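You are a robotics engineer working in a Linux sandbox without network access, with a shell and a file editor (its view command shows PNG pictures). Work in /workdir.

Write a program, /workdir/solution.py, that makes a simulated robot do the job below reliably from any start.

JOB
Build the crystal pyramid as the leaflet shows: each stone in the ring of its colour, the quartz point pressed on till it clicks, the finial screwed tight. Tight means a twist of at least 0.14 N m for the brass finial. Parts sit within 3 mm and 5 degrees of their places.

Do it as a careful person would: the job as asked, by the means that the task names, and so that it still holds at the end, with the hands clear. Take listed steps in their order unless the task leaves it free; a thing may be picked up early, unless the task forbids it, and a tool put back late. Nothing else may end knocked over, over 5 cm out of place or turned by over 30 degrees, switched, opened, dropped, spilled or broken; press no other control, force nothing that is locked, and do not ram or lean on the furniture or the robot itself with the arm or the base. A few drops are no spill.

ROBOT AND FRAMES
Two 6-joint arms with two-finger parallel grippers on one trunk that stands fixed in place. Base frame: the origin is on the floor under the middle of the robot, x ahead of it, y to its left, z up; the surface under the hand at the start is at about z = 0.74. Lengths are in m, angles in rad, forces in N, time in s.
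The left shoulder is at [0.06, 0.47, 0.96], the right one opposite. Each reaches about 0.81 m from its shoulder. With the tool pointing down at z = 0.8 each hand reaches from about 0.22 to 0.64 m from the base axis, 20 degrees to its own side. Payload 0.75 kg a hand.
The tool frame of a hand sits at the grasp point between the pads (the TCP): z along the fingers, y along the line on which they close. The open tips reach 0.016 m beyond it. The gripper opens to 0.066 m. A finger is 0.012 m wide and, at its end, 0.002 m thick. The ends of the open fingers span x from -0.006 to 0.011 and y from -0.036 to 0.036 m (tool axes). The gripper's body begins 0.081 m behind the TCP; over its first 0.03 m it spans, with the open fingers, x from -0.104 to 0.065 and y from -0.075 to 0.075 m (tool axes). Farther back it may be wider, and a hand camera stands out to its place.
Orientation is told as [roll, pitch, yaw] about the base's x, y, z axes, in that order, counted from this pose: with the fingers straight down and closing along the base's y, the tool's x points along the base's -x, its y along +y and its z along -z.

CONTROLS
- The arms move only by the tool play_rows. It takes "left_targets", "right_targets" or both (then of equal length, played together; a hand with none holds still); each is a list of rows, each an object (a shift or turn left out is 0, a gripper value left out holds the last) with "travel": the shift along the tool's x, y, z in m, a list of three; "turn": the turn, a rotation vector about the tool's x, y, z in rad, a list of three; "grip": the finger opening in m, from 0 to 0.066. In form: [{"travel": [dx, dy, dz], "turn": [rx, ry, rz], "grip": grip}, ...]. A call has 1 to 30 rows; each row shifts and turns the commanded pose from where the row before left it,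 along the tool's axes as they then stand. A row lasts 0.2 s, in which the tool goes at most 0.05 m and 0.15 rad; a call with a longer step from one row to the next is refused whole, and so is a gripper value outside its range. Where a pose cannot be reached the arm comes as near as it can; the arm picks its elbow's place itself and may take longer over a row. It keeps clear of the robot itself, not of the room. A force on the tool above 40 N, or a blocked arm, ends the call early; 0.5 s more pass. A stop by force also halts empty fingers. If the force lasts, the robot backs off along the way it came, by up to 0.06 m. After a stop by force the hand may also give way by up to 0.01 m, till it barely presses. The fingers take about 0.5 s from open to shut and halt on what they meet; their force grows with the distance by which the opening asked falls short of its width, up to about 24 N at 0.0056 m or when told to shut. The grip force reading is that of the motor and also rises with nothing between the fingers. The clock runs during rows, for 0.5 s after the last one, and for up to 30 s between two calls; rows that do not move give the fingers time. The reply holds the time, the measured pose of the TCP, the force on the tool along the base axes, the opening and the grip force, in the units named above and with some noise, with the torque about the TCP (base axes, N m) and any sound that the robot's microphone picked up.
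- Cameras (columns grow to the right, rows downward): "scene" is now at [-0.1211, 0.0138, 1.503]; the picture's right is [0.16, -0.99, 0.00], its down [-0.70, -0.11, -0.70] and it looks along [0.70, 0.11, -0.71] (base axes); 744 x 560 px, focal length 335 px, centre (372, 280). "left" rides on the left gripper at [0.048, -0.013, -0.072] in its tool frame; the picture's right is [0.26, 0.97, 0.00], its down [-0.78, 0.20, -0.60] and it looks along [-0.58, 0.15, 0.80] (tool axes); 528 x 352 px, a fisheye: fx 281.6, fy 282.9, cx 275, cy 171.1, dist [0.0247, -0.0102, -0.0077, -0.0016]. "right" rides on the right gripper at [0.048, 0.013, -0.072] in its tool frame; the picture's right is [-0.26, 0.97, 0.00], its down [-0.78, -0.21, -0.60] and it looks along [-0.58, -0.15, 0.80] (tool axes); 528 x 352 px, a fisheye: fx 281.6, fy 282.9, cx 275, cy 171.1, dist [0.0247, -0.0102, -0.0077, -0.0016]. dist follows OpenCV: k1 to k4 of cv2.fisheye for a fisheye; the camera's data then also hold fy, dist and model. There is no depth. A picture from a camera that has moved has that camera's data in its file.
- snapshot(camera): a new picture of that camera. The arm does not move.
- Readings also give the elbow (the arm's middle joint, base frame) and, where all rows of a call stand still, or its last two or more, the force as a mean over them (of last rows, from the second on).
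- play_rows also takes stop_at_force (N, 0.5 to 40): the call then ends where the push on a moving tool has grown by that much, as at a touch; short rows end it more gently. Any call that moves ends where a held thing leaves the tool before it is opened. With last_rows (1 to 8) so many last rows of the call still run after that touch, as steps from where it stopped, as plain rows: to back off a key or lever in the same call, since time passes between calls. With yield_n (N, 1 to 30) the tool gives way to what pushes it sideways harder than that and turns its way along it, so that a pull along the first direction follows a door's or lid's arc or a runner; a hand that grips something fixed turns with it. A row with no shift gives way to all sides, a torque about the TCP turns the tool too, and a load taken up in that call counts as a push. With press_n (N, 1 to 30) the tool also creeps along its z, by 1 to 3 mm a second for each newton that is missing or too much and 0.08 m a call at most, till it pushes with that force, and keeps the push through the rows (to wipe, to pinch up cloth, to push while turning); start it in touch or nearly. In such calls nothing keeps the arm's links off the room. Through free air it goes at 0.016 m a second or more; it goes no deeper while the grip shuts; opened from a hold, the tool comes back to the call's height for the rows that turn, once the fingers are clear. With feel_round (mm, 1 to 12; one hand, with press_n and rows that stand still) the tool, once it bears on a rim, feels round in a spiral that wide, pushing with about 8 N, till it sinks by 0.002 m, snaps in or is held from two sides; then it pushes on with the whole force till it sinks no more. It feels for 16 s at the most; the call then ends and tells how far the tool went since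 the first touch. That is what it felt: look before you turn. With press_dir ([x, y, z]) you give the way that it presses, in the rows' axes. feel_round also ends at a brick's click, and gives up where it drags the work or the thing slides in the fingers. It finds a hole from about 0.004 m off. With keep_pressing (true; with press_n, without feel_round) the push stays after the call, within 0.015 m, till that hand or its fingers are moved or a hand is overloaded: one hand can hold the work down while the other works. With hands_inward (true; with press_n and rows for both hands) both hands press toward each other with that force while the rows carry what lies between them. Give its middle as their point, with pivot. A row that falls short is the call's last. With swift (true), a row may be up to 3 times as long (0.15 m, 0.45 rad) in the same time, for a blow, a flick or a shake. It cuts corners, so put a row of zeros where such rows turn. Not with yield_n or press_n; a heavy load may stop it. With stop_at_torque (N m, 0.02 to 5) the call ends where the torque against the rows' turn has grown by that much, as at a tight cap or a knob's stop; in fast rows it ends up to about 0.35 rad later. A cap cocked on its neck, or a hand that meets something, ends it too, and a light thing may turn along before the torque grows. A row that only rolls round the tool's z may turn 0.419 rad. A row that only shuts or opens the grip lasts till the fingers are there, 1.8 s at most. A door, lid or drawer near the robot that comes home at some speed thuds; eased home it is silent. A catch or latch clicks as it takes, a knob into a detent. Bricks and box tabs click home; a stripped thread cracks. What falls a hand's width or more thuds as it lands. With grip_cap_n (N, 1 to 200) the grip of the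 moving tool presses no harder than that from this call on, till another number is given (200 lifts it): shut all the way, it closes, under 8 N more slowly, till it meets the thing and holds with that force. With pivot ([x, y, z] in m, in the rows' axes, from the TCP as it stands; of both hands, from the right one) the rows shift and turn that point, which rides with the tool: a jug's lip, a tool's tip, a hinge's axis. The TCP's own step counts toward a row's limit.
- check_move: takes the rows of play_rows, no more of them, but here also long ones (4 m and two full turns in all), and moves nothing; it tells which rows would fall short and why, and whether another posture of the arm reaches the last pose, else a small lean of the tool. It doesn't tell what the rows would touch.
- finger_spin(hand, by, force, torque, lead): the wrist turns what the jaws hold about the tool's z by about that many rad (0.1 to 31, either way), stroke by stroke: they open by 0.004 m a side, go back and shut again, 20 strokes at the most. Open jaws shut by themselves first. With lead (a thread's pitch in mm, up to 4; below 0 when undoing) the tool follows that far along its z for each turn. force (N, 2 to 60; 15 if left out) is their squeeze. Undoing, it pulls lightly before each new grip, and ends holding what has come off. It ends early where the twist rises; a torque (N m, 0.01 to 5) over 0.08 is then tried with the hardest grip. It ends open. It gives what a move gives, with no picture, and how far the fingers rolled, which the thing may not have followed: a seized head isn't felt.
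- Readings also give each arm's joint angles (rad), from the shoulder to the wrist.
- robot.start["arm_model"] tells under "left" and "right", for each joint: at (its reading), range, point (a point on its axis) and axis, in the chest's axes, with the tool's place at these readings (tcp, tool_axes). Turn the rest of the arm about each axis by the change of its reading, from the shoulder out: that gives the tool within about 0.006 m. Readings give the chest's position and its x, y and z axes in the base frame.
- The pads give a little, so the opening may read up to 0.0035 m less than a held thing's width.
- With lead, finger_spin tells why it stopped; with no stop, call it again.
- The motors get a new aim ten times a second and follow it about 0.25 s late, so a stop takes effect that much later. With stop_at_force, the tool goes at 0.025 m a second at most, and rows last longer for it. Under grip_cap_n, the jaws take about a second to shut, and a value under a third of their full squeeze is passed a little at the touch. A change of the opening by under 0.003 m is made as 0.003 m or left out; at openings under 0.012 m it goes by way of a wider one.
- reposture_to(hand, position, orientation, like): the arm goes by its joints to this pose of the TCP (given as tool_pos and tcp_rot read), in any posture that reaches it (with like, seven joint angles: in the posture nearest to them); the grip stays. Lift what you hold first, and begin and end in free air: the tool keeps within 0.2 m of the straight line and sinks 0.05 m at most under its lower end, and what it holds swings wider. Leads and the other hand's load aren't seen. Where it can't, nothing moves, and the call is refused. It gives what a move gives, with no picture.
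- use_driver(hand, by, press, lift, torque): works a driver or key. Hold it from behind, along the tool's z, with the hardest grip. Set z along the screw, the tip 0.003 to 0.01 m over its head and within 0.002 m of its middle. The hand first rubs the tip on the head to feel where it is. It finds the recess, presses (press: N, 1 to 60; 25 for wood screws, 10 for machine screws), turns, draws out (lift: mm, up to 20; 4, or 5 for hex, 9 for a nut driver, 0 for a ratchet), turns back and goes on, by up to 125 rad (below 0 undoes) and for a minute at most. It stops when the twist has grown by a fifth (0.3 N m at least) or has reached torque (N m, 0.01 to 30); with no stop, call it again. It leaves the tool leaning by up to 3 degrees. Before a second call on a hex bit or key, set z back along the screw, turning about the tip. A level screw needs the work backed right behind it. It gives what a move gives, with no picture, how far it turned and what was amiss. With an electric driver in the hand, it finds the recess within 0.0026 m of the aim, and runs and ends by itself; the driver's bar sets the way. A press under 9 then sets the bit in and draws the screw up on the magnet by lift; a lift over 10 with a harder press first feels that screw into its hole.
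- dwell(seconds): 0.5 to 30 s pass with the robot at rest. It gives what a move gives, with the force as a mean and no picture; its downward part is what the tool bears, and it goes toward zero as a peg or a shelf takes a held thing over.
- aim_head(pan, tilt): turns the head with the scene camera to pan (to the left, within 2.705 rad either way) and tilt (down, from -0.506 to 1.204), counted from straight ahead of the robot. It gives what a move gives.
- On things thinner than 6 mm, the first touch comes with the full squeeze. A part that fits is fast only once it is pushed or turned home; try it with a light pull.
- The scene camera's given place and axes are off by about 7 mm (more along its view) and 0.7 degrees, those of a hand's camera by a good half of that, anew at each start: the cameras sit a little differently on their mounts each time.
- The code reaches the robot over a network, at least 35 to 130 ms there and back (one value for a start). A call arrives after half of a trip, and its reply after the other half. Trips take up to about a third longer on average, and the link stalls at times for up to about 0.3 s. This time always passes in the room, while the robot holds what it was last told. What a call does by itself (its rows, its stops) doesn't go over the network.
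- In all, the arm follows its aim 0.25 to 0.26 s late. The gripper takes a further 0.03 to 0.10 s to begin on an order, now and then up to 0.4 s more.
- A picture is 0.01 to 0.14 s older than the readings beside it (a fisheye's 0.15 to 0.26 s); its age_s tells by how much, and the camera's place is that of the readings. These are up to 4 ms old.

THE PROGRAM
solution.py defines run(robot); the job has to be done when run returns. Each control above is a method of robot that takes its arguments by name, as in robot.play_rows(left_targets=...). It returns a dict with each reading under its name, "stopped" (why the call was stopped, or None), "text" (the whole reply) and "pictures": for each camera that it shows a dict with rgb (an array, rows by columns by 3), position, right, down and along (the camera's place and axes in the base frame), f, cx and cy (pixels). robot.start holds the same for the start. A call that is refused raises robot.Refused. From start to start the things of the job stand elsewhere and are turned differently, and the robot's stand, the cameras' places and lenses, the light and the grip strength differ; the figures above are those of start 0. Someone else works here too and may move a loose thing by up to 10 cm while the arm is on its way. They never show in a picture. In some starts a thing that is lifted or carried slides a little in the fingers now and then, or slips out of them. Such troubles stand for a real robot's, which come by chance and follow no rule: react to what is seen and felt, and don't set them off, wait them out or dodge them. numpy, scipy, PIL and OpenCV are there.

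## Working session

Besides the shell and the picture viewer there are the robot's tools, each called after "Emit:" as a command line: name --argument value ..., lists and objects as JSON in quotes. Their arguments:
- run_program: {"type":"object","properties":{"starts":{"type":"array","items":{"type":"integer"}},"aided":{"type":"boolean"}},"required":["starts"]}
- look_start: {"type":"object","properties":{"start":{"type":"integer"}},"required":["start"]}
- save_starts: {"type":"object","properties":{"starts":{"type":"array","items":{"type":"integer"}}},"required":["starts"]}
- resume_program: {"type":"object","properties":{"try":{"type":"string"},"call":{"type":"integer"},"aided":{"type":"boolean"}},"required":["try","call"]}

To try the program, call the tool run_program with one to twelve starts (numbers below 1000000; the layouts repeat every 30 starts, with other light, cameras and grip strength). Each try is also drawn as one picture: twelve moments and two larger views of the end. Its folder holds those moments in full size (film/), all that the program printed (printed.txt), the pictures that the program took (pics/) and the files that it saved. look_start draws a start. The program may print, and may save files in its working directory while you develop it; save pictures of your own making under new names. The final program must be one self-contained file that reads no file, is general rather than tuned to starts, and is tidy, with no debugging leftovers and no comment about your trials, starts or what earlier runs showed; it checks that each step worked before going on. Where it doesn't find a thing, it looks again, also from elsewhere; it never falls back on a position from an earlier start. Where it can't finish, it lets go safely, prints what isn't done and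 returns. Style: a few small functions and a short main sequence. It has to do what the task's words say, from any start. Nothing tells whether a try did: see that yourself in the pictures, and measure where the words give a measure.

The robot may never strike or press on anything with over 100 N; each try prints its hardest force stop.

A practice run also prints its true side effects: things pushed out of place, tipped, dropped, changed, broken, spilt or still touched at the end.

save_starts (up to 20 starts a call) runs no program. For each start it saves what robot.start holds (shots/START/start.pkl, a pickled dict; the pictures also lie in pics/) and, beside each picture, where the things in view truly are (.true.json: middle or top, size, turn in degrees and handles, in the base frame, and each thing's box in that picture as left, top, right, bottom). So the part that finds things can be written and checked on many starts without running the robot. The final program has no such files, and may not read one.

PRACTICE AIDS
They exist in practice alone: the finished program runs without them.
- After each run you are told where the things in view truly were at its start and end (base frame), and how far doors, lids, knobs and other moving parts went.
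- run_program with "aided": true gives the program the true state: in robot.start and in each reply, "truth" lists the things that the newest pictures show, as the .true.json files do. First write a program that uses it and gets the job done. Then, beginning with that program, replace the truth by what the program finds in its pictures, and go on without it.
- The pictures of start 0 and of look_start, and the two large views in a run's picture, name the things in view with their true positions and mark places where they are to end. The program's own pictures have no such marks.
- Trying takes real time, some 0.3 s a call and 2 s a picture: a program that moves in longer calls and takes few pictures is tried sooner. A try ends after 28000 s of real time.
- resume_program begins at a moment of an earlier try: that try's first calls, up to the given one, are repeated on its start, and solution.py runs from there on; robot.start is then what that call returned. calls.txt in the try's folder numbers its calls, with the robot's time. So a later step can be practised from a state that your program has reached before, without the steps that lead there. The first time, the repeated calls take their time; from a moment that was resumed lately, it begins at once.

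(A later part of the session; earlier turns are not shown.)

```bash
cd /workdir && cat src/i_plan.py && cat dev/trace.py && cat dev/build.py && cat dev/resume.py && cat dev/x_screw.py
```

```text
# ---------------------------------------------------------------------------------------------- planning

SPARE_TO_TAKE, SPARE_TO_LEAVE, LEAST_GAP, TOLL = 0.012, 0.008, 0.0015, 4
Plan = collections.namedtuple('Plan', 'cost arm grasp goal')
NO_PLAN = Plan(np.inf, None, None, None)


class Space:
    """The obstacles about a hand with some opening; those with a finite toll can be cleared away."""

    def __init__(self, arm, clouds, opening, tolls=np.inf):
        self.arm, self.points, self.blocks, self.tolls = arm, np.concatenate(clouds), hand_blocks(opening, arm.side), tolls
        self.owners = np.repeat(np.arange(len(clouds)), [len(cloud) for cloud in clouds])

    def gaps(self, pose):
        """The gap between the hand and each obstacle, the table last, up to 0.03."""
        local, gaps = carry(inv(pose), self.points), np.full(self.owners[-1] + 2, 0.03)
        near = (np.abs(local - (-0.02, 0, -0.12)) < (0.12, 0.11, 0.17)).all(1)
        np.minimum.at(gaps, self.owners[near], gaps_to_blocks(self.blocks, local[near]))
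        gaps[-1] = min(carry(pose, HAND_EDGES)[:, 2].min() - TABLE, 0.03)
        return gaps

    def gaps_on_the_way(self, pose):
        return np.minimum(self.gaps(pose), self.gaps(raised(pose, 0.025)))

    def strain(self, pose, rise):
        """How awkward it is to come down to a pose from some height: tight, tilted or at the end of the reach."""
        if abs(pose[2, 1]) > 0.35 or pose[2, 2] > -0.5:
            return np.inf
        slack = self.arm.slack(pose)
        if min(slack, self.arm.slack(raised(pose, rise))) < 0.03:
            return np.inf
        gaps, stretch = self.gaps_on_the_way(pose), norm(pose[:3, 3] - WRIST * pose[:3, 2] - shoulder(self.arm.side))
        tight = np.where(gaps < LEAST_GAP, self.tolls, 0.006 / np.maximum(gaps, LEAST_GAP) - 0.2).sum()
        return tight + 0.2 / slack + 20 * max(stretch - 0.52, 0) + 6 * (1 + pose[2, 2])


class Planner:
    """Plans grips and places for one part. Loose parts in the way cost a toll; reserved points are kept clear of."""

    def __init__(self, bench, part, toll=np.inf, reserved=()):
        self.bench, self.part, self.toll = bench, part, toll
        self.reserved = [points[points[:, 2] < TABLE + part.height + 0.02] for points in reserved]
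        self.loose, self.obstacles = bench.loose(part), bench.obstacles(part)
        self.tolls = np.array([np.inf, *(toll if thing in self.loose else np.inf for thing in bench.things(part)), np.inf])

    def space(self, arm, spare):
        return Space(arm, self.obstacles, self.part.width + spare, self.tolls)

    def shunning(self, pose):
        """The extra strain of tool poses like those with which the part has given trouble."""
        return sum(2 * np.exp(-norm(screw(inv(old) @ pose) * (10, 10, 10, 2, 2, 2)) ** 2) for old in self.part.shunned)

    def grips(self, arm):
        """The grips in which the hand's body clears the part, with the extra strain of holding it high up."""
        part, body = self.part, hand_blocks(0, arm.side)[4:]
        return [(40 * ((grip @ PAD)[2, 3] - part.pinch[2]), grip) for grip in part.grips
                if gaps_to_blocks(body, carry(inv(grip), part.shape.skin)).min() > 0.004]

    def grasps(self, arm):
        """For each grip, its easiest turn where the part is: the strain, the grip and the tool pose in the part's frame."""
        part, space, found = self.part, self.space(arm, SPARE_TO_TAKE), []
        for extra, grip in self.grips(arm):
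            options = [turn @ grip for turn in turns(part.order)]
            strains = [space.strain(part.pose @ grasp, 0.04) + self.shunning(part.pose @ grasp) for grasp in options]
            found += [(min(strains) + extra, grip, options[int(np.argmin(strains))])] if min(strains) < np.inf else []
        return found

    def best(self, arm, options, goal, facing=None):
        """The easiest of the grasps with which the part can also be brought to a goal; the camera likes to face a place."""
        space, best = self.space(arm, SPARE_TO_LEAVE), NO_PLAN
        for cost, grip, grasp in cheapest_first(options):
            for turn in turns(self.part.order) if cost < best.cost else []:
                tool = goal @ turn @ grip
                total = cost + space.strain(tool, self.part.depth + 0.04) + self.shunning(tool)
                if facing is not None:
                    total += 0.4 + 4 * (facing - tool[:3, 3])[:2] @ tool[:2, 0]
                if total < best.cost:
                    best = Plan(total, arm, grasp, tool @ inv(grasp))
        return best

    def seating(self, ideal=False):
        """The easiest way to seat the part, taking it where it is or at an ideal place. The finial is held straight, to be spun."""
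        plinth, least_upright, plans = self.bench.plinth.pose, 0.999 if self.part.shape is FINIAL else 0.8, []
        for arm in self.bench.arms:
            options = [(extra, grip, grip) for extra, grip in self.grips(arm)] if ideal else self.grasps(arm)
            options = [option for option in options if -option[1][2, 2] > least_upright]
            plans.append(self.best(arm, options, plinth @ self.part.seat, plinth[:3, 3]))
        return cheapest_first(plans)[0]

    def free_spots(self, arm, stances):
        """A few resting poses with room about them, within reach of an arm and handy for the left one."""
        bench, part, places = self.bench, self.part, slab_points(0.22, 0.66, -0.4, 0.56, TABLE, 0.012)
        floor, bare = (Floor(bench.mat, bench.obstacles(part, *gone) + self.reserved) for gone in ([], self.loose))
        moved, spots, chosen = norm((places - part.pose[:3, 3])[:, :2], axis=1), [], []
        for stance in stances:
            pinches = places[:, None] + [carry(stance @ turn, part.pinch) for turn in turns(4)]
            left, own = (norm((pinches - shoulder(side))[..., :2], axis=2).min(1) for side in (1, arm.side))
            drawbacks = [left - 0.48, 8 * (left - 0.55), own - 0.55, 0.32 - left, 0.27 - places[:, 0], 0.04 - moved]
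            costs = 2 * moved + 20 * np.maximum(drawbacks, 0).sum(0)
            points = carry(stance, part.shape.skin[::len(part.shape.skin) // 60 + 1])
            room, bare_room = floor.room(places, points), bare.room(places, points)
            totals = costs + np.where(room > 0.016, 0.04 / room.clip(0.016, 0.05), self.toll + 0.04 / bare_room.clip(0.016, 0.05))
            spots += [(totals[k], frame(places[k]) @ stance) for k in np.flatnonzero((bare_room > 0.016) & (totals < np.inf))]
        for cost, spot in cheapest_first(spots)[:400]:
            if all(norm(spot[:2] - other[:2]) > 0.04 for _, other in chosen):
                chosen.append((cost, spot))
        return chosen[:6]

    def resting(self, options):
        """The easiest way to stand the part somewhere handy with one of each arm's grasps; failing that, to lay it down."""
        part, plans = self.part, [NO_PLAN]
        for stances in (turns(1 if part.order > 4 else 4, np.pi / 2), part.lying([self.bench.arms[0].bearing(part.pose[:3, 3])])):
            for arm, own in options.items():
                for cost, spot in self.free_spots(arm, stances) if own else []:
                    plan = self.best(arm, own, spot)
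                    plans.append(plan._replace(cost=plan.cost + cost))
            if cheapest_first(plans)[0].arm:
                break
        return cheapest_first(plans)[0]

    def ferrying(self):
        return self.resting({arm: self.grasps(arm) for arm in self.bench.arms})

    def routes(self):
        """Ways to slide the plinth into easy reach of the left arm, best first, as the poses passed."""
        floor, routes = Floor(self.bench.mat, self.bench.obstacles(self.part, *self.loose)), []
        start, yaw, edge = self.part.pose[:3, 3], heading(self.part.pose[:, 0]), PLINTH.marks[:96:2, :3]
        ends, loose = slab_points(0.28, 0.54, -0.05, 0.4, TABLE, 0.01), [part.skin[::5] for part in self.loose]
        reaches = norm((ends - shoulder(1))[:, :2], axis=1)
        drawbacks = 4 * np.maximum(reaches - 0.43, 0) + 5 * np.maximum(0.34 - ends[:, 0], 0)
        for end_yaw in (yaw, np.round(yaw / (np.pi / 2)) * np.pi / 2):
            rooms = floor.room(ends, carry(yawed(end_yaw), edge))
            for k, share in itertools.product(np.flatnonzero((np.abs(reaches - 0.44) < 0.05) & (rooms > 0.016)), (0.5, 0.75, 1)):
                via = start + (ends[k] - start) * (share, 1 - share, 0)
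                places = np.r_[np.linspace(start, via, 8), np.linspace(via, ends[k], 8)[1:]]
                route = [yawed(np.interp(n, (1, 8), (yaw, end_yaw)), place) for n, place in enumerate(places)]
                gaps = floor.gaps[floor.cells(np.array([carry(pose, edge) for pose in route]))].min(1)
                if gaps.min() >= min(gaps[0] - 0.001, 0.012):
                    back = inv(route[3:])[:, :2]
                    blocking = sum(np.abs(back[..., :3] @ points.T + back[..., 3:]).max(1).min() < 0.11 for points in loose)
                    cost = norm(np.diff(places, axis=0), axis=1).sum() + 0.1 * blocking + 0.1 * abs(end_yaw - yaw)
                    routes.append((cost + drawbacks[k] + 0.003 / rooms[k], route))
        return [route for _, route in cheapest_first(routes)]

    def sliding(self, arm):
        """The best route for the plinth along which a grip on its rim lasts, as the goal of a plan."""
        space = self.space(arm, SPARE_TO_LEAVE)
        for route in self.routes()[:60]:
            plans = [NO_PLAN]
            for grasp in (turn @ grip for turn in turns(4) for grip in self.part.grips):
                if all(arm.slack(pose @ grasp) > 0.15 for pose in route):
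                    cost = np.mean([space.strain(pose @ grasp, 0.04) for pose in route[::2]]) + self.shunning(route[0] @ grasp)
                    plans.append(Plan(cost, arm, grasp, route))
            if cheapest_first(plans)[0].arm:
                return cheapest_first(plans)[0]
        return NO_PLAN

    def in_the_way(self, plan, route):
        """The loose parts that hinder a plan on which the part passes some poses, and the points that must stay clear."""
        tools = [pose @ plan.grasp for pose in (self.part.pose, *route)]
        passed = np.concatenate([carry(pose, self.part.shape.skin) for pose in route])
        space, tree = Space(plan.arm, [self.bench.clutter] + [part.skin for part in self.loose], self.part.width + SPARE_TO_TAKE), KDTree(passed[:, :2])
        gaps = np.min([space.gaps_on_the_way(tool) for tool in tools], 0)[1:]
        parts = [part for part, gap in zip(self.loose, gaps) if gap < LEAST_GAP or tree.query(part.skin[:, :2])[0].min() < 0.014]
        return parts, [passed] + [carry(tool, HAND.skin) for tool in tools]


# ---- development tracing (not part of the final program)
import pickle as _pk, time as _tm, traceback as _tb
np.set_printoptions(suppress=True, linewidth=250, precision=1)
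_D = {'n': 0, 't': 0, 'depth': 0, 'pic': 0, 'bench': None}
def note(*a):
    with open('notes.txt', 'a') as f: print('%4d %5.0f' % (_D['n'], _D['t']), ' ' * _D['depth'], *[round(float(x), 2) if isinstance(x, (float, np.floating)) else x for x in a], file=f)
def keep(*a):
    with open('keep.pkl', 'ab') as f: _pk.dump(a, f)
class _Log:
    def __init__(s, robot):
        s._r, s.start, s.Refused = robot, robot.start, robot.Refused
        s._put('start', {}, robot.start)
    def _put(s, name, kw, o):
        d = {k: v for k, v in o.items() if k != 'pictures'}; _D['t'] = d.get('t', _D['t'])
        with open('log.pkl', 'ab') as f: _pk.dump((_D['n'], name, kw, d), f)
    def __getattr__(s, name):
        def call(**kw):
            try: o = getattr(s._r, name)(**kw)
            except s.Refused as e: note('REFUSED', name, e); raise
            _D['n'] += 1; s._put(name, kw, o)
            odd = {k: v for k, v in o.items() if not k.startswith(('left_', 'right_', 'chest', 'head pan')) and k not in ('t', 'text', 'pictures', 'truth') and v and 'joints allow' not in k and 'changed by as much' not in str(v) and 'it sank' not in str(v)}
            opts = {k: v for k, v in kw.items() if k in ('press_n', 'feel_round', 'stop_at_force', 'by')}
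            if odd and name != 'snapshot': note('>', name, opts, odd)
            return o
        return call
def _short(x):
    if isinstance(x, (Part, Arm)): return x.name
    if isinstance(x, Plan): return 'plan(%.1f %s %s)' % (x.cost, x.arm and x.arm.name, None if x.grasp is None else round(np.degrees(np.arcsin(-x.grasp[2, 0]))))
    if isinstance(x, np.ndarray) and x.shape == (4, 4): return str(np.round(x[:3, 3] * 1e3).astype(int))
    if isinstance(x, (bool, str)): return str(x)
    return ''
def _wrap(name):
    f = globals()[name]
    def g(*a, **k):
        quiet = False
        if not quiet: note(name, *[s for s in map(_short, a) if s], _short(a[2].pose) if name == 'pick' else '')
        _D['depth'] += 1
        try: r = f(*a, **k)
        except Trouble as e:
            if not hasattr(e, 'told'): note('TROUBLE', e); e.told = 1
            raise
        finally: _D['depth'] -= 1
        if quiet: note(name, _short(r))
        return r
    globals()[name] = g
for _n in TRACED:
    if _n in globals(): _wrap(_n)
_NAMES = {id(v): k for k, v in list(globals().items()) if isinstance(v, Shape)}; _NAMES.update({id(v): k for k, v in STONE.items()})
_fit, _picture, _plumb, _press, _grip, _binit, _search, _in_seat, _solve = fit, Arm.picture, Arm.plumb, Arm.press, Arm.grip, Bench.__init__, Bench.search, Bench.in_seat, solve_offsets
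def fit(pictures, shape, pose, spread, others=(), *a, **k):
    r = _fit(pictures, shape, pose, spread, others, *a, **k); p = pictures[0]
    if len(pictures) <= 3 and hasattr(p, 'number') and id(shape) in _NAMES:
        for p in pictures: keep('fit', getattr(p, 'number', 0), _NAMES[id(shape)], pose, r[0], r[1], p.pose, [(_NAMES.get(id(o.shape)), o.pose) for o in others], spread)
        if getattr(p, 'number', 0) >= _D['pic'] - 1: note('fit', '#%d' % p.number, _NAMES[id(shape)], 'q%.2f' % r[1], 'c%.2f' % colour_match(pictures, shape, r[0], others), screw(inv(pose) @ r[0]) * 1e3)
    return r
def _pic(s):
    p = _picture(s); _D['pic'] += 1; p.number = _D['pic']; keep('pic', p.number, _D['n'], s.side, p.pose, s.mount, s.opening, s.mat, s.joints); return p
def _z(s): return (s.load.pose[2, 3] - TABLE) * 1e3 if s.load else ((s.pose @ PAD)[2, 3] - TABLE) * 1e3
def _pl(s, goal, step=0.02, **k):
    r = _plumb(s, goal, step, **k); miss = (s.pose @ PAD - goal @ PAD)[:3, 3] * 1e3
    keep('plumb', _D['n'], s.side, goal, s.pose, step, k, r)
    if k: note('touch', 'MET' if r else '', miss, 'z', _z(s), np.array(s.reply[s.name + '_ft_force']))
    return r
def _pr(s, *a, **k):
    before = s.pose; r = _press(s, *a, **k); note('pressed', a, (s.pose - before)[:3, 3] * 1e3, 'z', _z(s), np.array(s.reply[s.name + '_ft_force'])); return r
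def _gr(s, o, *a, **k):
    r = _grip(s, o, *a, **k)
    if o == 0: note('grip', s.opening * 1e3)
    return r
def _bi(s, robot): _binit(s, robot); _D['bench'] = s
def _se(s, thing, *a, **k):
    r = _search(s, thing, *a, **k); note('search', thing.name, k.get('level', ''), *['%.2f@%s%s' % (e, _short(p), '' if p[2, 2] > 0.7 else 'L') for e, p in r]); return r
def _ins(s, part, *a):
    r = _in_seat(s, part, *a); note('in_seat', part.name, r); return r
def solve_offsets(arms, sightings, plinths):
    r = _solve(arms, sightings, plinths); E = np.array([screw(inv(a.pose_at(j) @ a.lens @ seen) @ r[k]) for a, j, k, seen, _ in sightings]) * 1e3
    note('solved', len(sightings), 'rms', np.sqrt((E ** 2).mean(0)), 'lens', np.array([norm((a.lens - a.mount)[:3, 3]) * 1e3 for a in arms])); return r
Arm.picture, Arm.plumb, Arm.press, Arm.grip, Bench.__init__, Bench.search, Bench.in_seat = _pic, _pl, _pr, _gr, _bi, _se, _ins
def _plan_note(name):
    f = getattr(Planner, name)
    def g(s, *a, **k):
        r = f(s, *a, **k); note(name, s.part.name, 'ideal' if k else '', _short(r)); return r
    setattr(Planner, name, g)
for _n in ('seating', 'resting', 'sliding'): _plan_note(_n)
def _state():
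    b = _D['bench']
    return dict(bench={k: v for k, v in b.__dict__.items() if k not in ('robot', 'arms', 'plinth', 'rack', 'parts', 'sightings')},
                arms=[{k: v for k, v in a.__dict__.items() if k not in ('robot', 'reply', 'load')} for a in b.arms],
                parts=[{k: v for k, v in p.__dict__.items() if k in ('pose', 'last_rest', 'shunned', 'fitted', 'fast')} for p in [b.plinth, b.rack] + b.parts],
                sightings=[(s[0].side, *s[1:]) for s in b.sightings])
def _checkpoint(name):
    f = globals()[name]
    def g(*a, **k): keep('state', _D['n'], name, _short(a[-1]), _state()); return f(*a, **k)
    globals()[name] = g
for _n in ('fit_part', 'take_stock', 'inspect'): _checkpoint(_n)
_run = run
def run(robot):
    try: _run(_Log(robot))
    except Exception: note(_tb.format_exc()); print(_tb.format_exc()[-300:])
    keep('state', _D['n'], 'end', '', _state()); note('END cpu', _tm.process_time())
import sys,glob
TRACED="\nTRACED = 'get_bearings calibrate look_around fit_part ferry pick set_down insert take_stock look_for put_aside post_watcher screw_tight click_home inspect'.split()\n"
def source(): return ''.join(open(f).read() for f in sorted(glob.glob('/workdir/src/*.py')))
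def traced(extra=''): return source()+extra+TRACED+open('/workdir/dev/trace.py').read()
if __name__=='__main__':
    open('/workdir/solution.py','w').write((source() if sys.argv[1:]==['final'] else traced(''.join(open(f).read() for f in sys.argv[1:]))).rstrip()+'\n')
"""resume.py RUN CALL [script.py]: builds solution.py that restores the last state kept at or before CALL and goes on (script defines go(bench))."""
import sys,base64,zlib; sys.path.insert(0,'/workdir/dev')
from S import *
import build
K=[k for k in kept('/workdir/runs/'+sys.argv[1]) if k[0]=='state']
if len(sys.argv)<3: print(*[(k[1],k[2],k[3]) for k in K],sep='\n'); sys.exit()
k=[k for k in K if k[1]<=int(sys.argv[2])][-1]; print(k[1:4])
blob=base64.b64encode(zlib.compress(pickle.dumps(k[4]))).decode()
extra='''
def run(robot):
    import base64, zlib, pickle
    st = pickle.loads(zlib.decompress(base64.b64decode(%r)))
    robot.start = robot.dwell(seconds=0.5); b = Bench(robot); b.__dict__.update(st['bench'])
    for a, d in zip(b.arms, st['arms']):
        a.__dict__.update(d); a.note(robot.start); a.adrift = True
    for p, d in zip([b.plinth, b.rack] + b.parts, st['parts']):
        p.__dict__.update(d)
        if 'seated' not in d: p.seated = p.fitted
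    b.sightings = [(b.arms[s[0] < 0], *s[1:]) for s in st['sightings']]
    go(b)
''' % blob
extra+=open(sys.argv[3]).read() if len(sys.argv)>3 else 'def go(b): finish(b)\n'
open('/workdir/solution.py','w').write(build.traced(extra))
def go(b):
    arm, robot, roof, fin = b.arms[0], b.robot, b.parts[-2], b.parts[-1]
    def say(tag):
        r = arm.reply; note(tag, 'j6 %.3f z %.1f w %.1f gf %.1f' % (arm.joints[5], (arm.pose @ PAD)[2, 3] * 1e3 - 740, arm.opening * 1e3, r['left_gripper_force']), 'T %.2f' % r['left_torque'][2], np.array(r['left_ft_force']))
    def look(tag):
        p = arm.picture(); pl = b.spot_plinth(p); fin.pose = None
        s, q, _ = fit([p], PYRAMID, pl @ roof.seat, [0.003, 0.003, 0.001, 0.01, 0.01, 0.06], b.things(roof), (16, 12, 8, 6, 4, 3, 2, 2))
        f, q2, _ = fit([p], FINIAL, s @ frame((0, 0, 0.069)), [0.0003, 0.0003, 0.005, 0.01, 0.01, 0.01], (), (20, 16, 12, 8, 6, 4, 3, 2, 2))
        note(tag, 'roof q%.2f' % q, screw(inv(pl @ roof.seat) @ s) * 1e3, 'finial q%.2f' % q2, screw(inv(s) @ f)[:3] * 1e3, 'plinth yaw %.1f' % (heading(pl[:, 0]) * 1e3))
    def roll(home, wrist, step=0.14, **options):
        joints = arm.joints_for(home)
        angles = np.linspace(arm.joints[5], wrist, int(abs(wrist - arm.joints[5]) / step) + 2)[1:]
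        return arm.steer([arm.pose_at(np.r_[joints[:5], angle]) for angle in angles], **options)
    arm.reposture(arm.joints); home = arm.pose; say('start')
    for k in range(11):
        arm.play([arm.sent], 0, grip_cap_n=6); say('grip')
        home = raised(home, -0.0009 * (k < 8))
        stopped = roll(raised(home, -0.002), -2.8, stop_at_torque=0.08); say('stroke %d %s' % (k, stopped))
        arm.grip(0.038); look('after')
        if stopped and k > 4: break
        roll(home, 2.8); say('back')
    roll(home, 2.0)
    for cap, steps in ((6, 8), (10, 8), (15, 8), (200, 12)):
        arm.play([arm.sent], 0, grip_cap_n=cap); say('cap %d' % cap)
        for k in range(steps):
            arm.play([arm.sent - (0, 0, 0, 0, 0, 0.04)]); say('  step')
        look('tight')
        arm.grip(0.038); look('open')
        arm.grip(0)
        for k in range(4):
            arm.play([arm.sent + (0, 0, 0, 0, 0, 0.025)]); say('  back')
        arm.grip(0.038); look('turned back')
        roll(home, 2.0)
    arm.plumb(raised(arm.pose, 0.05))
    pictures = look_at(b, b.plinth, 3); b.spot(b.plinth, pictures)
    s, q, _ = fit(pictures, PYRAMID, b.plinth.pose @ roof.seat, [0.003, 0.003, 0.001, 0.01, 0.01, 0.06], b.things(roof), (16, 12, 8, 6, 4, 3, 2, 2))
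    f, q2, _ = fit(pictures, FINIAL, s @ frame((0, 0, 0.066)), [0.001, 0.001, 0.005, 0.01, 0.01, 0.01], (), (12, 8, 6, 4, 3, 2, 2))
    note('final', screw(inv(b.plinth.pose @ roof.seat) @ s) * 1e3, q2, screw(inv(s) @ f)[:3] * 1e3)
```

```bash
cd /workdir && cat src/a_poses.py src/d_vision.py
```

```text
"""Builds the crystal pyramid.

Lengths are in metres unless a table says millimetres; poses are 4x4 matrices in the base frame.
"""
import collections
import contextlib
import copy
import itertools

import cv2
import numpy as np
from numpy.linalg import inv, norm
from scipy.linalg import block_diag
from scipy.optimize import least_squares
from scipy.spatial import KDTree
from scipy.spatial.transform import Rotation

TABLE = 0.74
MM = 0.001
DOWN = np.diag([-1.0, 1, -1, 1])


class Trouble(Exception):
    """A step did not work."""


# ---------------------------------------------------------------------------------------------- poses

def frame(place=(0, 0, 0), turn=(0, 0, 0)):
    pose = np.eye(4)
    pose[:3, :3] = cv2.Rodrigues(np.array(turn, float))[0]
    pose[:3, 3] = place
    return pose


def yawed(angle, place=(0, 0, 0)):
    return frame(place, (0, 0, angle))


def pitched(angle, place=(0, 0, 0)):
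    return frame(place, (0, angle, 0))


def pointing(azimuth, tilt, place=(0, 0, 0)):
    """A tool pose whose camera faces the azimuth, with the fingers tilted from straight down towards it."""
    return yawed(azimuth, place) @ pitched(-tilt) @ DOWN


def raised(pose, height):
    return frame((0, 0, height)) @ pose


def screw(pose):
    """The shift and the rotation vector of a pose, as six numbers."""
    return np.r_[pose[:3, 3], Rotation.from_matrix(pose[:3, :3]).as_rotvec()]


def between(start, end, step):
    """Poses along the straight way from start to end, a step or less apart."""
    change = screw(inv(start) @ end)
    count = int(max(norm(change[:3]), 0.15 * norm(change[3:])) / step) + 1
    return [start @ frame(change[:3] * k / count, change[3:] * k / count) for k in range(1, count + 1)]


def carry(pose, points):
    return points @ pose[:3, :3].T + pose[:3, 3]


def unit(vectors):
    return vectors / np.maximum(norm(vectors, axis=-1, keepdims=True), 1e-12)


def heading(vector):
    return np.arctan2(vector[1], vector[0])


def turns(count, span=2 * np.pi):
    return [yawed(span * k / count) for k in range(count)]


def ring(radius, count):
    angles = (np.arange(count) + 0.5) * 2 * np.pi / count
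    return radius * np.c_[np.cos(angles), np.sin(angles), np.zeros(count)]


def fourfold(x, y, z=0.0):
    return [carry(turn, np.array([x, y, z])) for turn in turns(4)]


# ---------------------------------------------------------------------------------------------- pictures

# Colour classes against the mat: mean and spread of log(red / blue), log(red * blue / green ** 2) and log(brightness).
PALETTE = [
    ('mat', 0.00, 0.00, -0.03, 0.04, 0.025, 0.14), ('mat', 0.05, 0.00, -0.45, 0.07, 0.035, 0.25),
    ('wood', 0.34, -0.03, 0.15, 0.05, 0.03, 0.10), ('wood', 0.49, -0.03, -0.15, 0.09, 0.035, 0.18),
    ('walnut', 0.44, 0.15, -0.52, 0.10, 0.04, 0.14), ('walnut', 0.40, 0.12, -1.10, 0.15, 0.06, 0.35),
    ('black', 0.00, 0.10, -1.40, 0.16, 0.08, 0.45),
    ('white', -0.02, 0.12, 0.05, 0.06, 0.03, 0.25), ('white', -0.12, 0.15, -0.60, 0.07, 0.035, 0.22),
    ('copper', 0.50, 0.12, -0.10, 0.16, 0.05, 0.20), ('copper', 0.76, 0.16, -0.41, 0.11, 0.04, 0.20),
    ('copper', 1.00, 0.11, -0.62, 0.16, 0.06, 0.25),
    ('brass', 0.64, -0.29, 0.00, 0.18, 0.10, 0.22), ('brass', 1.12, -0.53, -0.42, 0.18, 0.08, 0.22),
    ('blue', -0.88, 0.39, -1.08, 0.18, 0.06, 0.32), ('blue', -0.59, 0.48, -0.62, 0.16, 0.07, 0.18),
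    ('pink', 0.25, 0.56, -0.10, 0.07, 0.09, 0.28), ('purple', -0.22, 0.98, -0.60, 0.09, 0.14, 0.30),
    ('green', -0.13, -0.58, -0.40, 0.10, 0.12, 0.15), ('green', -0.27, -0.88, -0.92, 0.09, 0.12, 0.28),
]
# From afar, thin copper and the wound disc blend into other browns.
BLENDS = {'copper': ('copper', 'walnut'), 'black': ('black', 'copper', 'walnut')}
CLASSES = list(dict.fromkeys(row[0] for row in PALETTE))


def sample(image, pixels):
    flat = pixels.reshape(-1, 2).astype('f4')
    padded = np.resize(flat, (len(flat) // 512 + 1, 512, 2))
    values = cv2.remap(image, padded, None, cv2.INTER_LINEAR, borderMode=cv2.BORDER_REPLICATE)
    return values.reshape(-1, *image.shape[2:])[:len(flat)].reshape(*pixels.shape[:-1], *image.shape[2:])


class Picture:
    """A picture with its lens and its camera's pose; a hand's picture also knows where the fingers are."""

    def __init__(self, data, pose, mount=None, opening=0.0):
        self.rgb, self.pose, self.mount = data['rgb'], pose, mount
        self.focal = np.array([data['f'], data.get('fy', data['f'])])
        self.centre = np.array([data['cx'], data['cy']])
        self.fisheye = np.r_[np.array(data['dist'])[::-1], 1] if mount is not None else None
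        self.circle = 1.02 * data['f'] if mount is not None else np.inf
        self.fingers = hand_blocks(opening)[:4] if mount is not None else []
        self.light = cv2.GaussianBlur((self.rgb.astype('f4') / 128) ** 2.2, (0, 0), 0.7)
        self.likeness = None

    def project(self, points):
        local = carry(inv(self.pose), points)
        if self.fisheye is None:
            return self.centre + self.focal * local[..., :2] / np.maximum(local[..., 2:], 0.01)
        angle = np.minimum(np.arctan2(norm(local[..., :2], axis=-1), local[..., 2]), 1.35)[..., None]
        return self.centre + self.focal * unit(local[..., :2]) * angle * np.polyval(self.fisheye, angle ** 2)

    def shows(self, points, others=(), margin=0.001):
        """Tells which points lie in the picture, clear of the fingers and of other things."""
        pixels, eye = self.project(points), self.pose[:3, 3]
        seen = (pixels > 4).all(1) & (pixels < np.array(self.rgb.shape[1::-1]) - 5).all(1) & (norm(pixels - self.centre, axis=1) < self.circle)
        if self.fingers:
            to_tool = self.mount @ inv(self.pose)
            seen[seen] = ~meets_blocks(self.fingers, self.mount[:3, 3], (points[seen] - eye) @ to_tool[:3, :3].T, margin)
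        rays = points - eye - 0.002 * unit(points - eye)
        for thing in others:
            seen[seen] = ~thing.shape.hides(carry(inv(thing.pose), eye), rays[seen] @ thing.pose[:3, :3], margin)
        return seen

    def clear_pixels(self):
        """The pixels that lie inside the lens's circle and clear of the fingers, as ones."""
        height, width = self.rgb.shape[:2]
        if self.fisheye is None:
            return np.ones((height, width), 'f4')
        spots = (np.mgrid[1.5:width:4, 1.5:height:4].T.reshape(-1, 2) - self.centre) / self.focal
        angles = np.linspace(0, 1.35, 50)
        angle = np.interp(norm(spots, axis=1), angles * np.polyval(self.fisheye, angles ** 2), angles)[:, None]
        clear = self.shows(carry(self.pose, 0.2 * np.c_[unit(spots) * np.sin(angle), np.cos(angle)]), margin=0.002)
        return cv2.resize(clear.reshape(-1, len(np.arange(1.5, width, 4))).astype('f4'), (width, height))

    def like(self, names):
        return self.likeness[..., [CLASSES.index(name) for name in names]].sum(2, dtype='f4') / 255

    def classify(self, mat):
        """Works out, for each pixel, how likely each colour class is."""
        logs = np.log((cv2.GaussianBlur(self.rgb.astype('f4'), (0, 0), 0.6) + 6) / (mat + 6)).astype('f4')
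        traits = logs @ np.array([[1, 1, 0.5], [0, -2, 0.5], [-1, 1, 0]], 'f4')
        odds = np.zeros((*logs.shape[:2], len(CLASSES)), 'f4')
        for name, *numbers in PALETTE:
            mean, spread = np.array(numbers, 'f4').reshape(2, 3)
            odds[..., CLASSES.index(name)] += (1 + (((traits - mean) / spread) ** 2).sum(2) / 8) ** -5.5 / spread.prod() ** 0.5
        self.likeness = (255 * odds / (odds.sum(2, keepdims=True) + 1e-3)).astype('u1')


def mat_colour(pictures):
    """The colour of the cutting mat, the least red of the large surfaces in front of the robot."""
    points = slab_points(0.33, 0.55, -0.3, 0.4, TABLE)
    colours = np.concatenate([sample(picture.rgb, picture.project(points[picture.shows(points)])) for picture in pictures]) + 6.0
    colours = colours[colours[:, 1] > 0.6 * np.median(colours[:, 1])]
    redness = np.log(colours[:, 0] / colours[:, 1])
    return np.median(colours[np.abs(redness - np.percentile(redness, 15)) < 0.035], 0) - 6


def outline(picture, shape, pose, others):
    """The visible edge samples of a thing: places, pixels, picture normals, and whether they bound its silhouette."""
    eye = carry(inv(pose), picture.pose[:3, 3])
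    edges = np.concatenate([shape.rims, *(side_edges(solid, eye) for solid in shape.solids)])
    step = unit(np.cross(edges[:, :3] - eye, edges[:, 3:]))
    hit = [meets_solids(shape.solids, eye, 3 * (edges[:, :3] + sign * 1e-4 * step - eye)) for sign in (1, -1)]
    edges[hit[0], 3:] *= -1
    marks = shape.marks[~meets_solids(shape.solids, eye, 0.99 * (shape.marks[:, :3] - eye))]
    edges = np.r_[edges[hit[0] != hit[1]], marks]
    bounds = np.arange(len(edges)) < len(edges) - len(marks)
    points = carry(pose, edges[:, :3])
    seen = picture.shows(points, others)
    points, pixels = points[seen], picture.project(points[seen])
    along = unit(picture.project(points + 1e-4 * unit(edges[seen, 3:]) @ pose[:3, :3].T) - pixels)
    return points, pixels, np.c_[-along[:, 1], along[:, 0]], bounds[seen]


def find_edges(picture, pixels, normals, radius, favour=1.0):
    """Looks along each normal for the best step in colour; gives its distance in pixels and its contrast."""
    steps = np.arange(-radius - 1, radius + 1.01, 0.5)
    line = sample(picture.light, pixels[:, None] + normals[:, None] * steps[:, None])
    slope = norm(line[:, 2:] - line[:, :-2], axis=2)
    contrast = slope / (norm(line[:, 1:-1], axis=2) + 0.15)
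    steps, rows = steps[1:-1], np.arange(len(pixels))
    peak = np.pad((slope[:, 1:-1] >= slope[:, 2:]) & (slope[:, 1:-1] >= slope[:, :-2]), ((0, 0), (1, 1)))
    merit = peak * np.minimum(contrast, 0.3) * favour * np.exp(-0.5 * (steps / radius) ** 2)
    best = merit.argmax(1).clip(1, len(steps) - 2)
    a, b, c = (slope[rows, best + k] for k in (-1, 0, 1))
    return steps[best] + 0.25 * (a - c) / np.minimum(a - 2 * b + c, -1e-9), (peak * contrast)[rows, best]


def colour_steps(picture, shape, pixels, normals, bounds, radius):
    """Along each normal, how much each place looks like the step from the thing's colours to others."""
    own = picture.like(set(shape.colours))
    steps = np.arange(-radius - 2.5, radius + 2.51, 0.5)
    line = sample(own, pixels[:, None] + normals[:, None] * steps[:, None])
    return np.where(bounds[:, None], 0.2 + line[:, :-8] * (1 - line[:, 8:]), 1)


def edge_equations(picture, shape, pose, others, radius):
    """For each edge sample: how it moves with the pose and with a blur of the outline, its miss, and its contrast."""
    points, pixels, normals, bounds = outline(picture, shape, pose, others)
    favour = colour_steps(picture, shape, pixels, normals, bounds, radius) if shape.colours else 1.0
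    shift = np.stack([((picture.project(points + 1e-6 * axis) - pixels) * normals).sum(1) / 1e-6 for axis in pose[:3, :3].T], 1)
    return np.column_stack([shift, np.cross(carry(inv(pose), points), shift), bounds, *find_edges(picture, pixels, normals, radius, favour)])


def fit(pictures, shape, prior, spread, others=(), radii=(6, 4, 3, 2, 2), about=np.eye(4)):
    """Lays a thing's edges on those in the pictures, letting it shift and turn by some spread about a frame of its own.

    Gives the pose, the share of its edges that were found, and the information matrix of the pictures.
    """
    back = about[:3, :3].T
    scaled = np.block([[back, back @ np.cross(about[:3, 3], np.eye(3))], [0 * back, back]]) / np.array(spread)[:, None]
    pose, stiffness = prior, block_diag(scaled.T @ scaled, 4)
    for radius in radii:
        rows = np.concatenate([edge_equations(picture, shape, pose, others, radius) for picture in pictures])
        slopes, misses, clear = rows[:, :7], rows[:, 7], rows[:, 8] > 0.06
        change, rough, strayed = np.zeros(7), 0.00015 * norm(slopes[:, :3], axis=1), np.r_[screw(inv(prior) @ pose), 0]
        noise = np.hypot(0.25 * radius, rough)
        for scale in (4, 2, 1, 1, 1):
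            weights = clear / (1 + ((misses - slopes @ change) / (scale * noise)) ** 2) ** 2 / (2 * noise) ** 2
            information = slopes.T @ (slopes * weights[:, None])
            change = np.linalg.solve(information + stiffness, slopes.T @ (weights * misses) - stiffness @ strayed)
        pose = pose @ frame(change[:3], change[3:6])
    found = clear & (np.abs(misses - slopes @ change) < np.hypot(0.9, 3 * rough))
    return pose, found.sum() / (len(found) + 8), information[:6, :6]


def colour_match(pictures, shape, pose, others=()):
    """How much the pictures show a thing's own colours where it should be."""
    total, count = 0.0, 0.5
    for picture, colour in itertools.product(pictures, sorted({colour for colour, _ in shape.spots})):
        spots, eye = np.array([place for own, place in shape.spots if own == colour]), carry(inv(pose), picture.pose[:3, 3])
        points = carry(pose, spots[~meets_solids(shape.solids[np.array(shape.colours, str) != colour], eye, spots - eye)])
        likeness = sample(picture.like(BLENDS.get(colour, (colour,))), picture.project(points[picture.shows(points, others)]))
        total, count = total + likeness.sum(), count + len(likeness)
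    return total / count
```

```bash
cd /workdir && cat dev/ins.py && python3 dev/ins.py 015 | cut -c1-200 | grep -i stone | head -50; cat dev/S.py | head -60; cat dev/dry.py
```

```text
"""ins.py runprefix : one line for each insertion"""
import sys,glob,re
for d in sorted(glob.glob('/workdir/runs/%s_start*'%sys.argv[1])):
    name=None; cur=None
    for l in open(d+'/notes.txt'):
        w=l.split()
        if len(w)<3: continue
        t=re.sub(r' +',' ',' '.join(w[2:])).replace('[ ','[').replace(' ]',']')
        if w[2]=='fit_part': name=' '.join(w[3:])
        if w[2]=='insert': cur=[d.split('start')[1],w[0],name[:7],w[3][0]]
        elif cur is not None:
            if w[2]=='touch':
                m=re.match(r'touch (MET)? ?\[(\S+) (\S+) (\S+)\] z (\S+) \[(\S+) (\S+) (\S+)\]',t)
                if m[1]: cur.append('T(%s,%s z%.0f F%.0f)'%(m[2],m[3],float(m[5]),float(m[8])))
                elif float(m[4])>3 or 0: cur.append('t(z%.0f)'%float(m[5]))
                t0=int(w[1])
            if w[2]=='pressed':
                m=re.search(r'\[(\S+) (\S+) (\S+)\] z (\S+)',t); cur.append('P(%s,%s z%.0f %ds)'%(m[1],m[2],float(m[4]),int(w[1])-t0))
            if w[2]=='in_seat' or w[2]=='TROUBLE':
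                cur.append(w[-1] if w[2]=='in_seat' else t[8:50]); print(*cur); cur=None
103 380 blue st l the blue stone has slipped out of the fing
import glob as _g, pickle, json, sys, time
for _f in sorted(_g.glob('/workdir/src/*.py')): exec(compile(open(_f).read(),_f,'exec'))
np.set_printoptions(precision=2,suppress=True,linewidth=200)
glob=_g
def loadpic(f):
    f=f[:-4] if f.endswith('.png') else f
    p=json.load(open(f+'.json')); p['rgb']=cv2.imread(f+'.png')[...,::-1].copy(); return p
def campose(p):
    T=np.eye(4); T[:3,:3]=Rotation.from_matrix(np.array([p['right'],p['down'],p['along']]).T).as_matrix(); T[:3,3]=p['position']; return T
def draw(pic,items,box=None,scale=3,others=(),gamma=1):
    im=cv2.resize((255*(pic.rgb[...,::-1]/255.)**gamma).astype('u1'),None,fx=scale,fy=scale,interpolation=cv2.INTER_CUBIC); allp=[]
    for shape,pose in items:
        P,uv,nr,b=outline(pic,shape,pose,others); allp.append(uv)
        for (u,v),k in zip((uv+.5)*scale-.5,b): cv2.circle(im,(int(round(u)),int(round(v))),0 if scale<3 else 1,(255,255,0) if k else (0,255,0),-1)
    if box:
        uv=np.concatenate(allp); c=(uv.min(0)+uv.max(0))/2*scale if len(uv) else np.array([0,0]); im=cv2.getRectSubPix(im,(box,box),tuple(np.round(c)))
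    return im
def grid(ims,out,cols=4):
    h=max(i.shape[0] for i in ims); w=max(i.shape[1] for i in ims); M=np.zeros((-(-len(ims)//cols)*h,cols*w,3),'u1')
    for k,im in enumerate(ims): M[k//cols*h:k//cols*h+im.shape[0],k%cols*w:k%cols*w+im.shape[1]]=im
    cv2.imwrite(out,M)
def readlog(d):
    out=[]
    with open(d+'/log.pkl','rb') as f:
        while True:
            try: out.append(pickle.load(f))
            except EOFError: return out
def kept(d):
    out=[]
    with open(d+'/keep.pkl','rb') as f:
        while True:
            try: out.append(pickle.load(f))
            except EOFError: return out
import sys; sys.path.insert(0,'/workdir/dev')
from S import *
class R: pass
def mk(L,offsets=None):
    r=R(); r.start=readlog('/workdir/runs/010_start30')[0][3]; b=Bench(r); b.mat,b.clutter,poses=L[:3]
    c=b.clutter; b.clutter=np.r_[OWN_BODY,c[c[:,0]>0.2]]; b.arms[0].left_bound=max(b.mat[2,1]+0.27,0.6)
    for t,p in zip([b.plinth,b.rack]+b.parts,poses): t.pose=p
    if len(L)>3:
        for a,o in zip(b.arms,L[3]): a.offsets=o
    return b
def tilt(plan): return '%d%s'%(round(np.degrees(np.arcsin(-plan.grasp[2,0]))),'' )
def clear(b,P,plan,route,out):
    parts,res=P.in_the_way(plan,route)
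    for p in parts: out.append('<'+p.name[:3]); fer(b,p,out,res); out[-1]+='>'
def fer(b,p,out,res=()):
    P=Planner(b,p,np.inf if res else 4,res); f=P.ferrying()
    if not f.arm: out.append('F-INF'+str(p.pose[:2,3])); return False
    clear(b,P,f,[f.goal],out) if not res else 0
    out.append('F%s%.1f/%s'%(f.arm.name[0],f.cost,tilt(f))); p.pose=f.goal; return True
def dry(b):
    P=Planner(b,b.plinth,4); pl=P.sliding(b.arms[0]); out=[]
    if pl.arm: clear(b,P,pl,pl.goal[3:],out); b.put(b.plinth,pl.goal[-1]); out.append('S%.1f/%s'%(pl.cost,tilt(pl)))
    else: out.append('NOSLIDE')
    out.append('r=%.2f %s'%(norm((b.plinth.pose[:3,3]-shoulder(1))[:2]),b.plinth.pose[:2,3]))
    for p in b.parts:
        out.append('|'+p.name[:2]); ideal=Planner(b,p).seating(True).cost
        for patience in (4.5,6,8,50):
            pl=Planner(b,p).seating()
            if pl.cost<ideal+patience or not fer(b,p,out): break
        out.append('%s%.1f/%s'%('R' if pl.arm and pl.arm.side<0 else '',pl.cost,tilt(pl) if pl.arm else '')); p.fitted=True; b.put(b.plinth,b.plinth.pose)
    return ' '.join(out).replace(' |','|')
def topview(b,extra=(),out=None,sc=900):
    im=np.full((int(.75*sc),int(1.3*sc),3),255,'u1'); f=lambda P:np.c_[(0.7-P[:,1])*sc,(0.85-P[:,0])*sc].astype(int)
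    cv2.polylines(im,[f(b.mat)],True,(0,160,0),1)
    for s in (1,-1):
        for r in (0.48,0.58): cv2.circle(im,tuple(f(shoulder(s)[None])[0].tolist()),int(r*sc),(220,220,220),1)
    for P,c in [(b.clutter,(120,120,120))]+[(t.skin,(0,0,200) if t in b.parts else (0,90,150)) for t in b.things()]+[(e,(255,120,0)) for e in extra]:
        for u,v in f(P): cv2.circle(im,(int(u),int(v)),0,c,-1)
    for t in b.parts:
        if t.pose is not None and t.shape not in RACKED: cv2.putText(im,t.name[:3],tuple(f(t.pose[None,:3,3])[0].tolist()),0,0.45,(0,0,0),1)
    if out: cv2.imwrite(out,im)
    return im
if __name__=='__main__':
    LAY=pickle.load(open(sys.argv[1],'rb')); keys=list(LAY)[int(sys.argv[2])::2] if len(sys.argv)==3 else [k for k in LAY if str(k%30) in sys.argv[3:]][int(sys.argv[2])::2]
    for s in keys: t0=time.time(); print(s%30,dry(mk(LAY[s])),round(time.time()-t0),flush=True)
```

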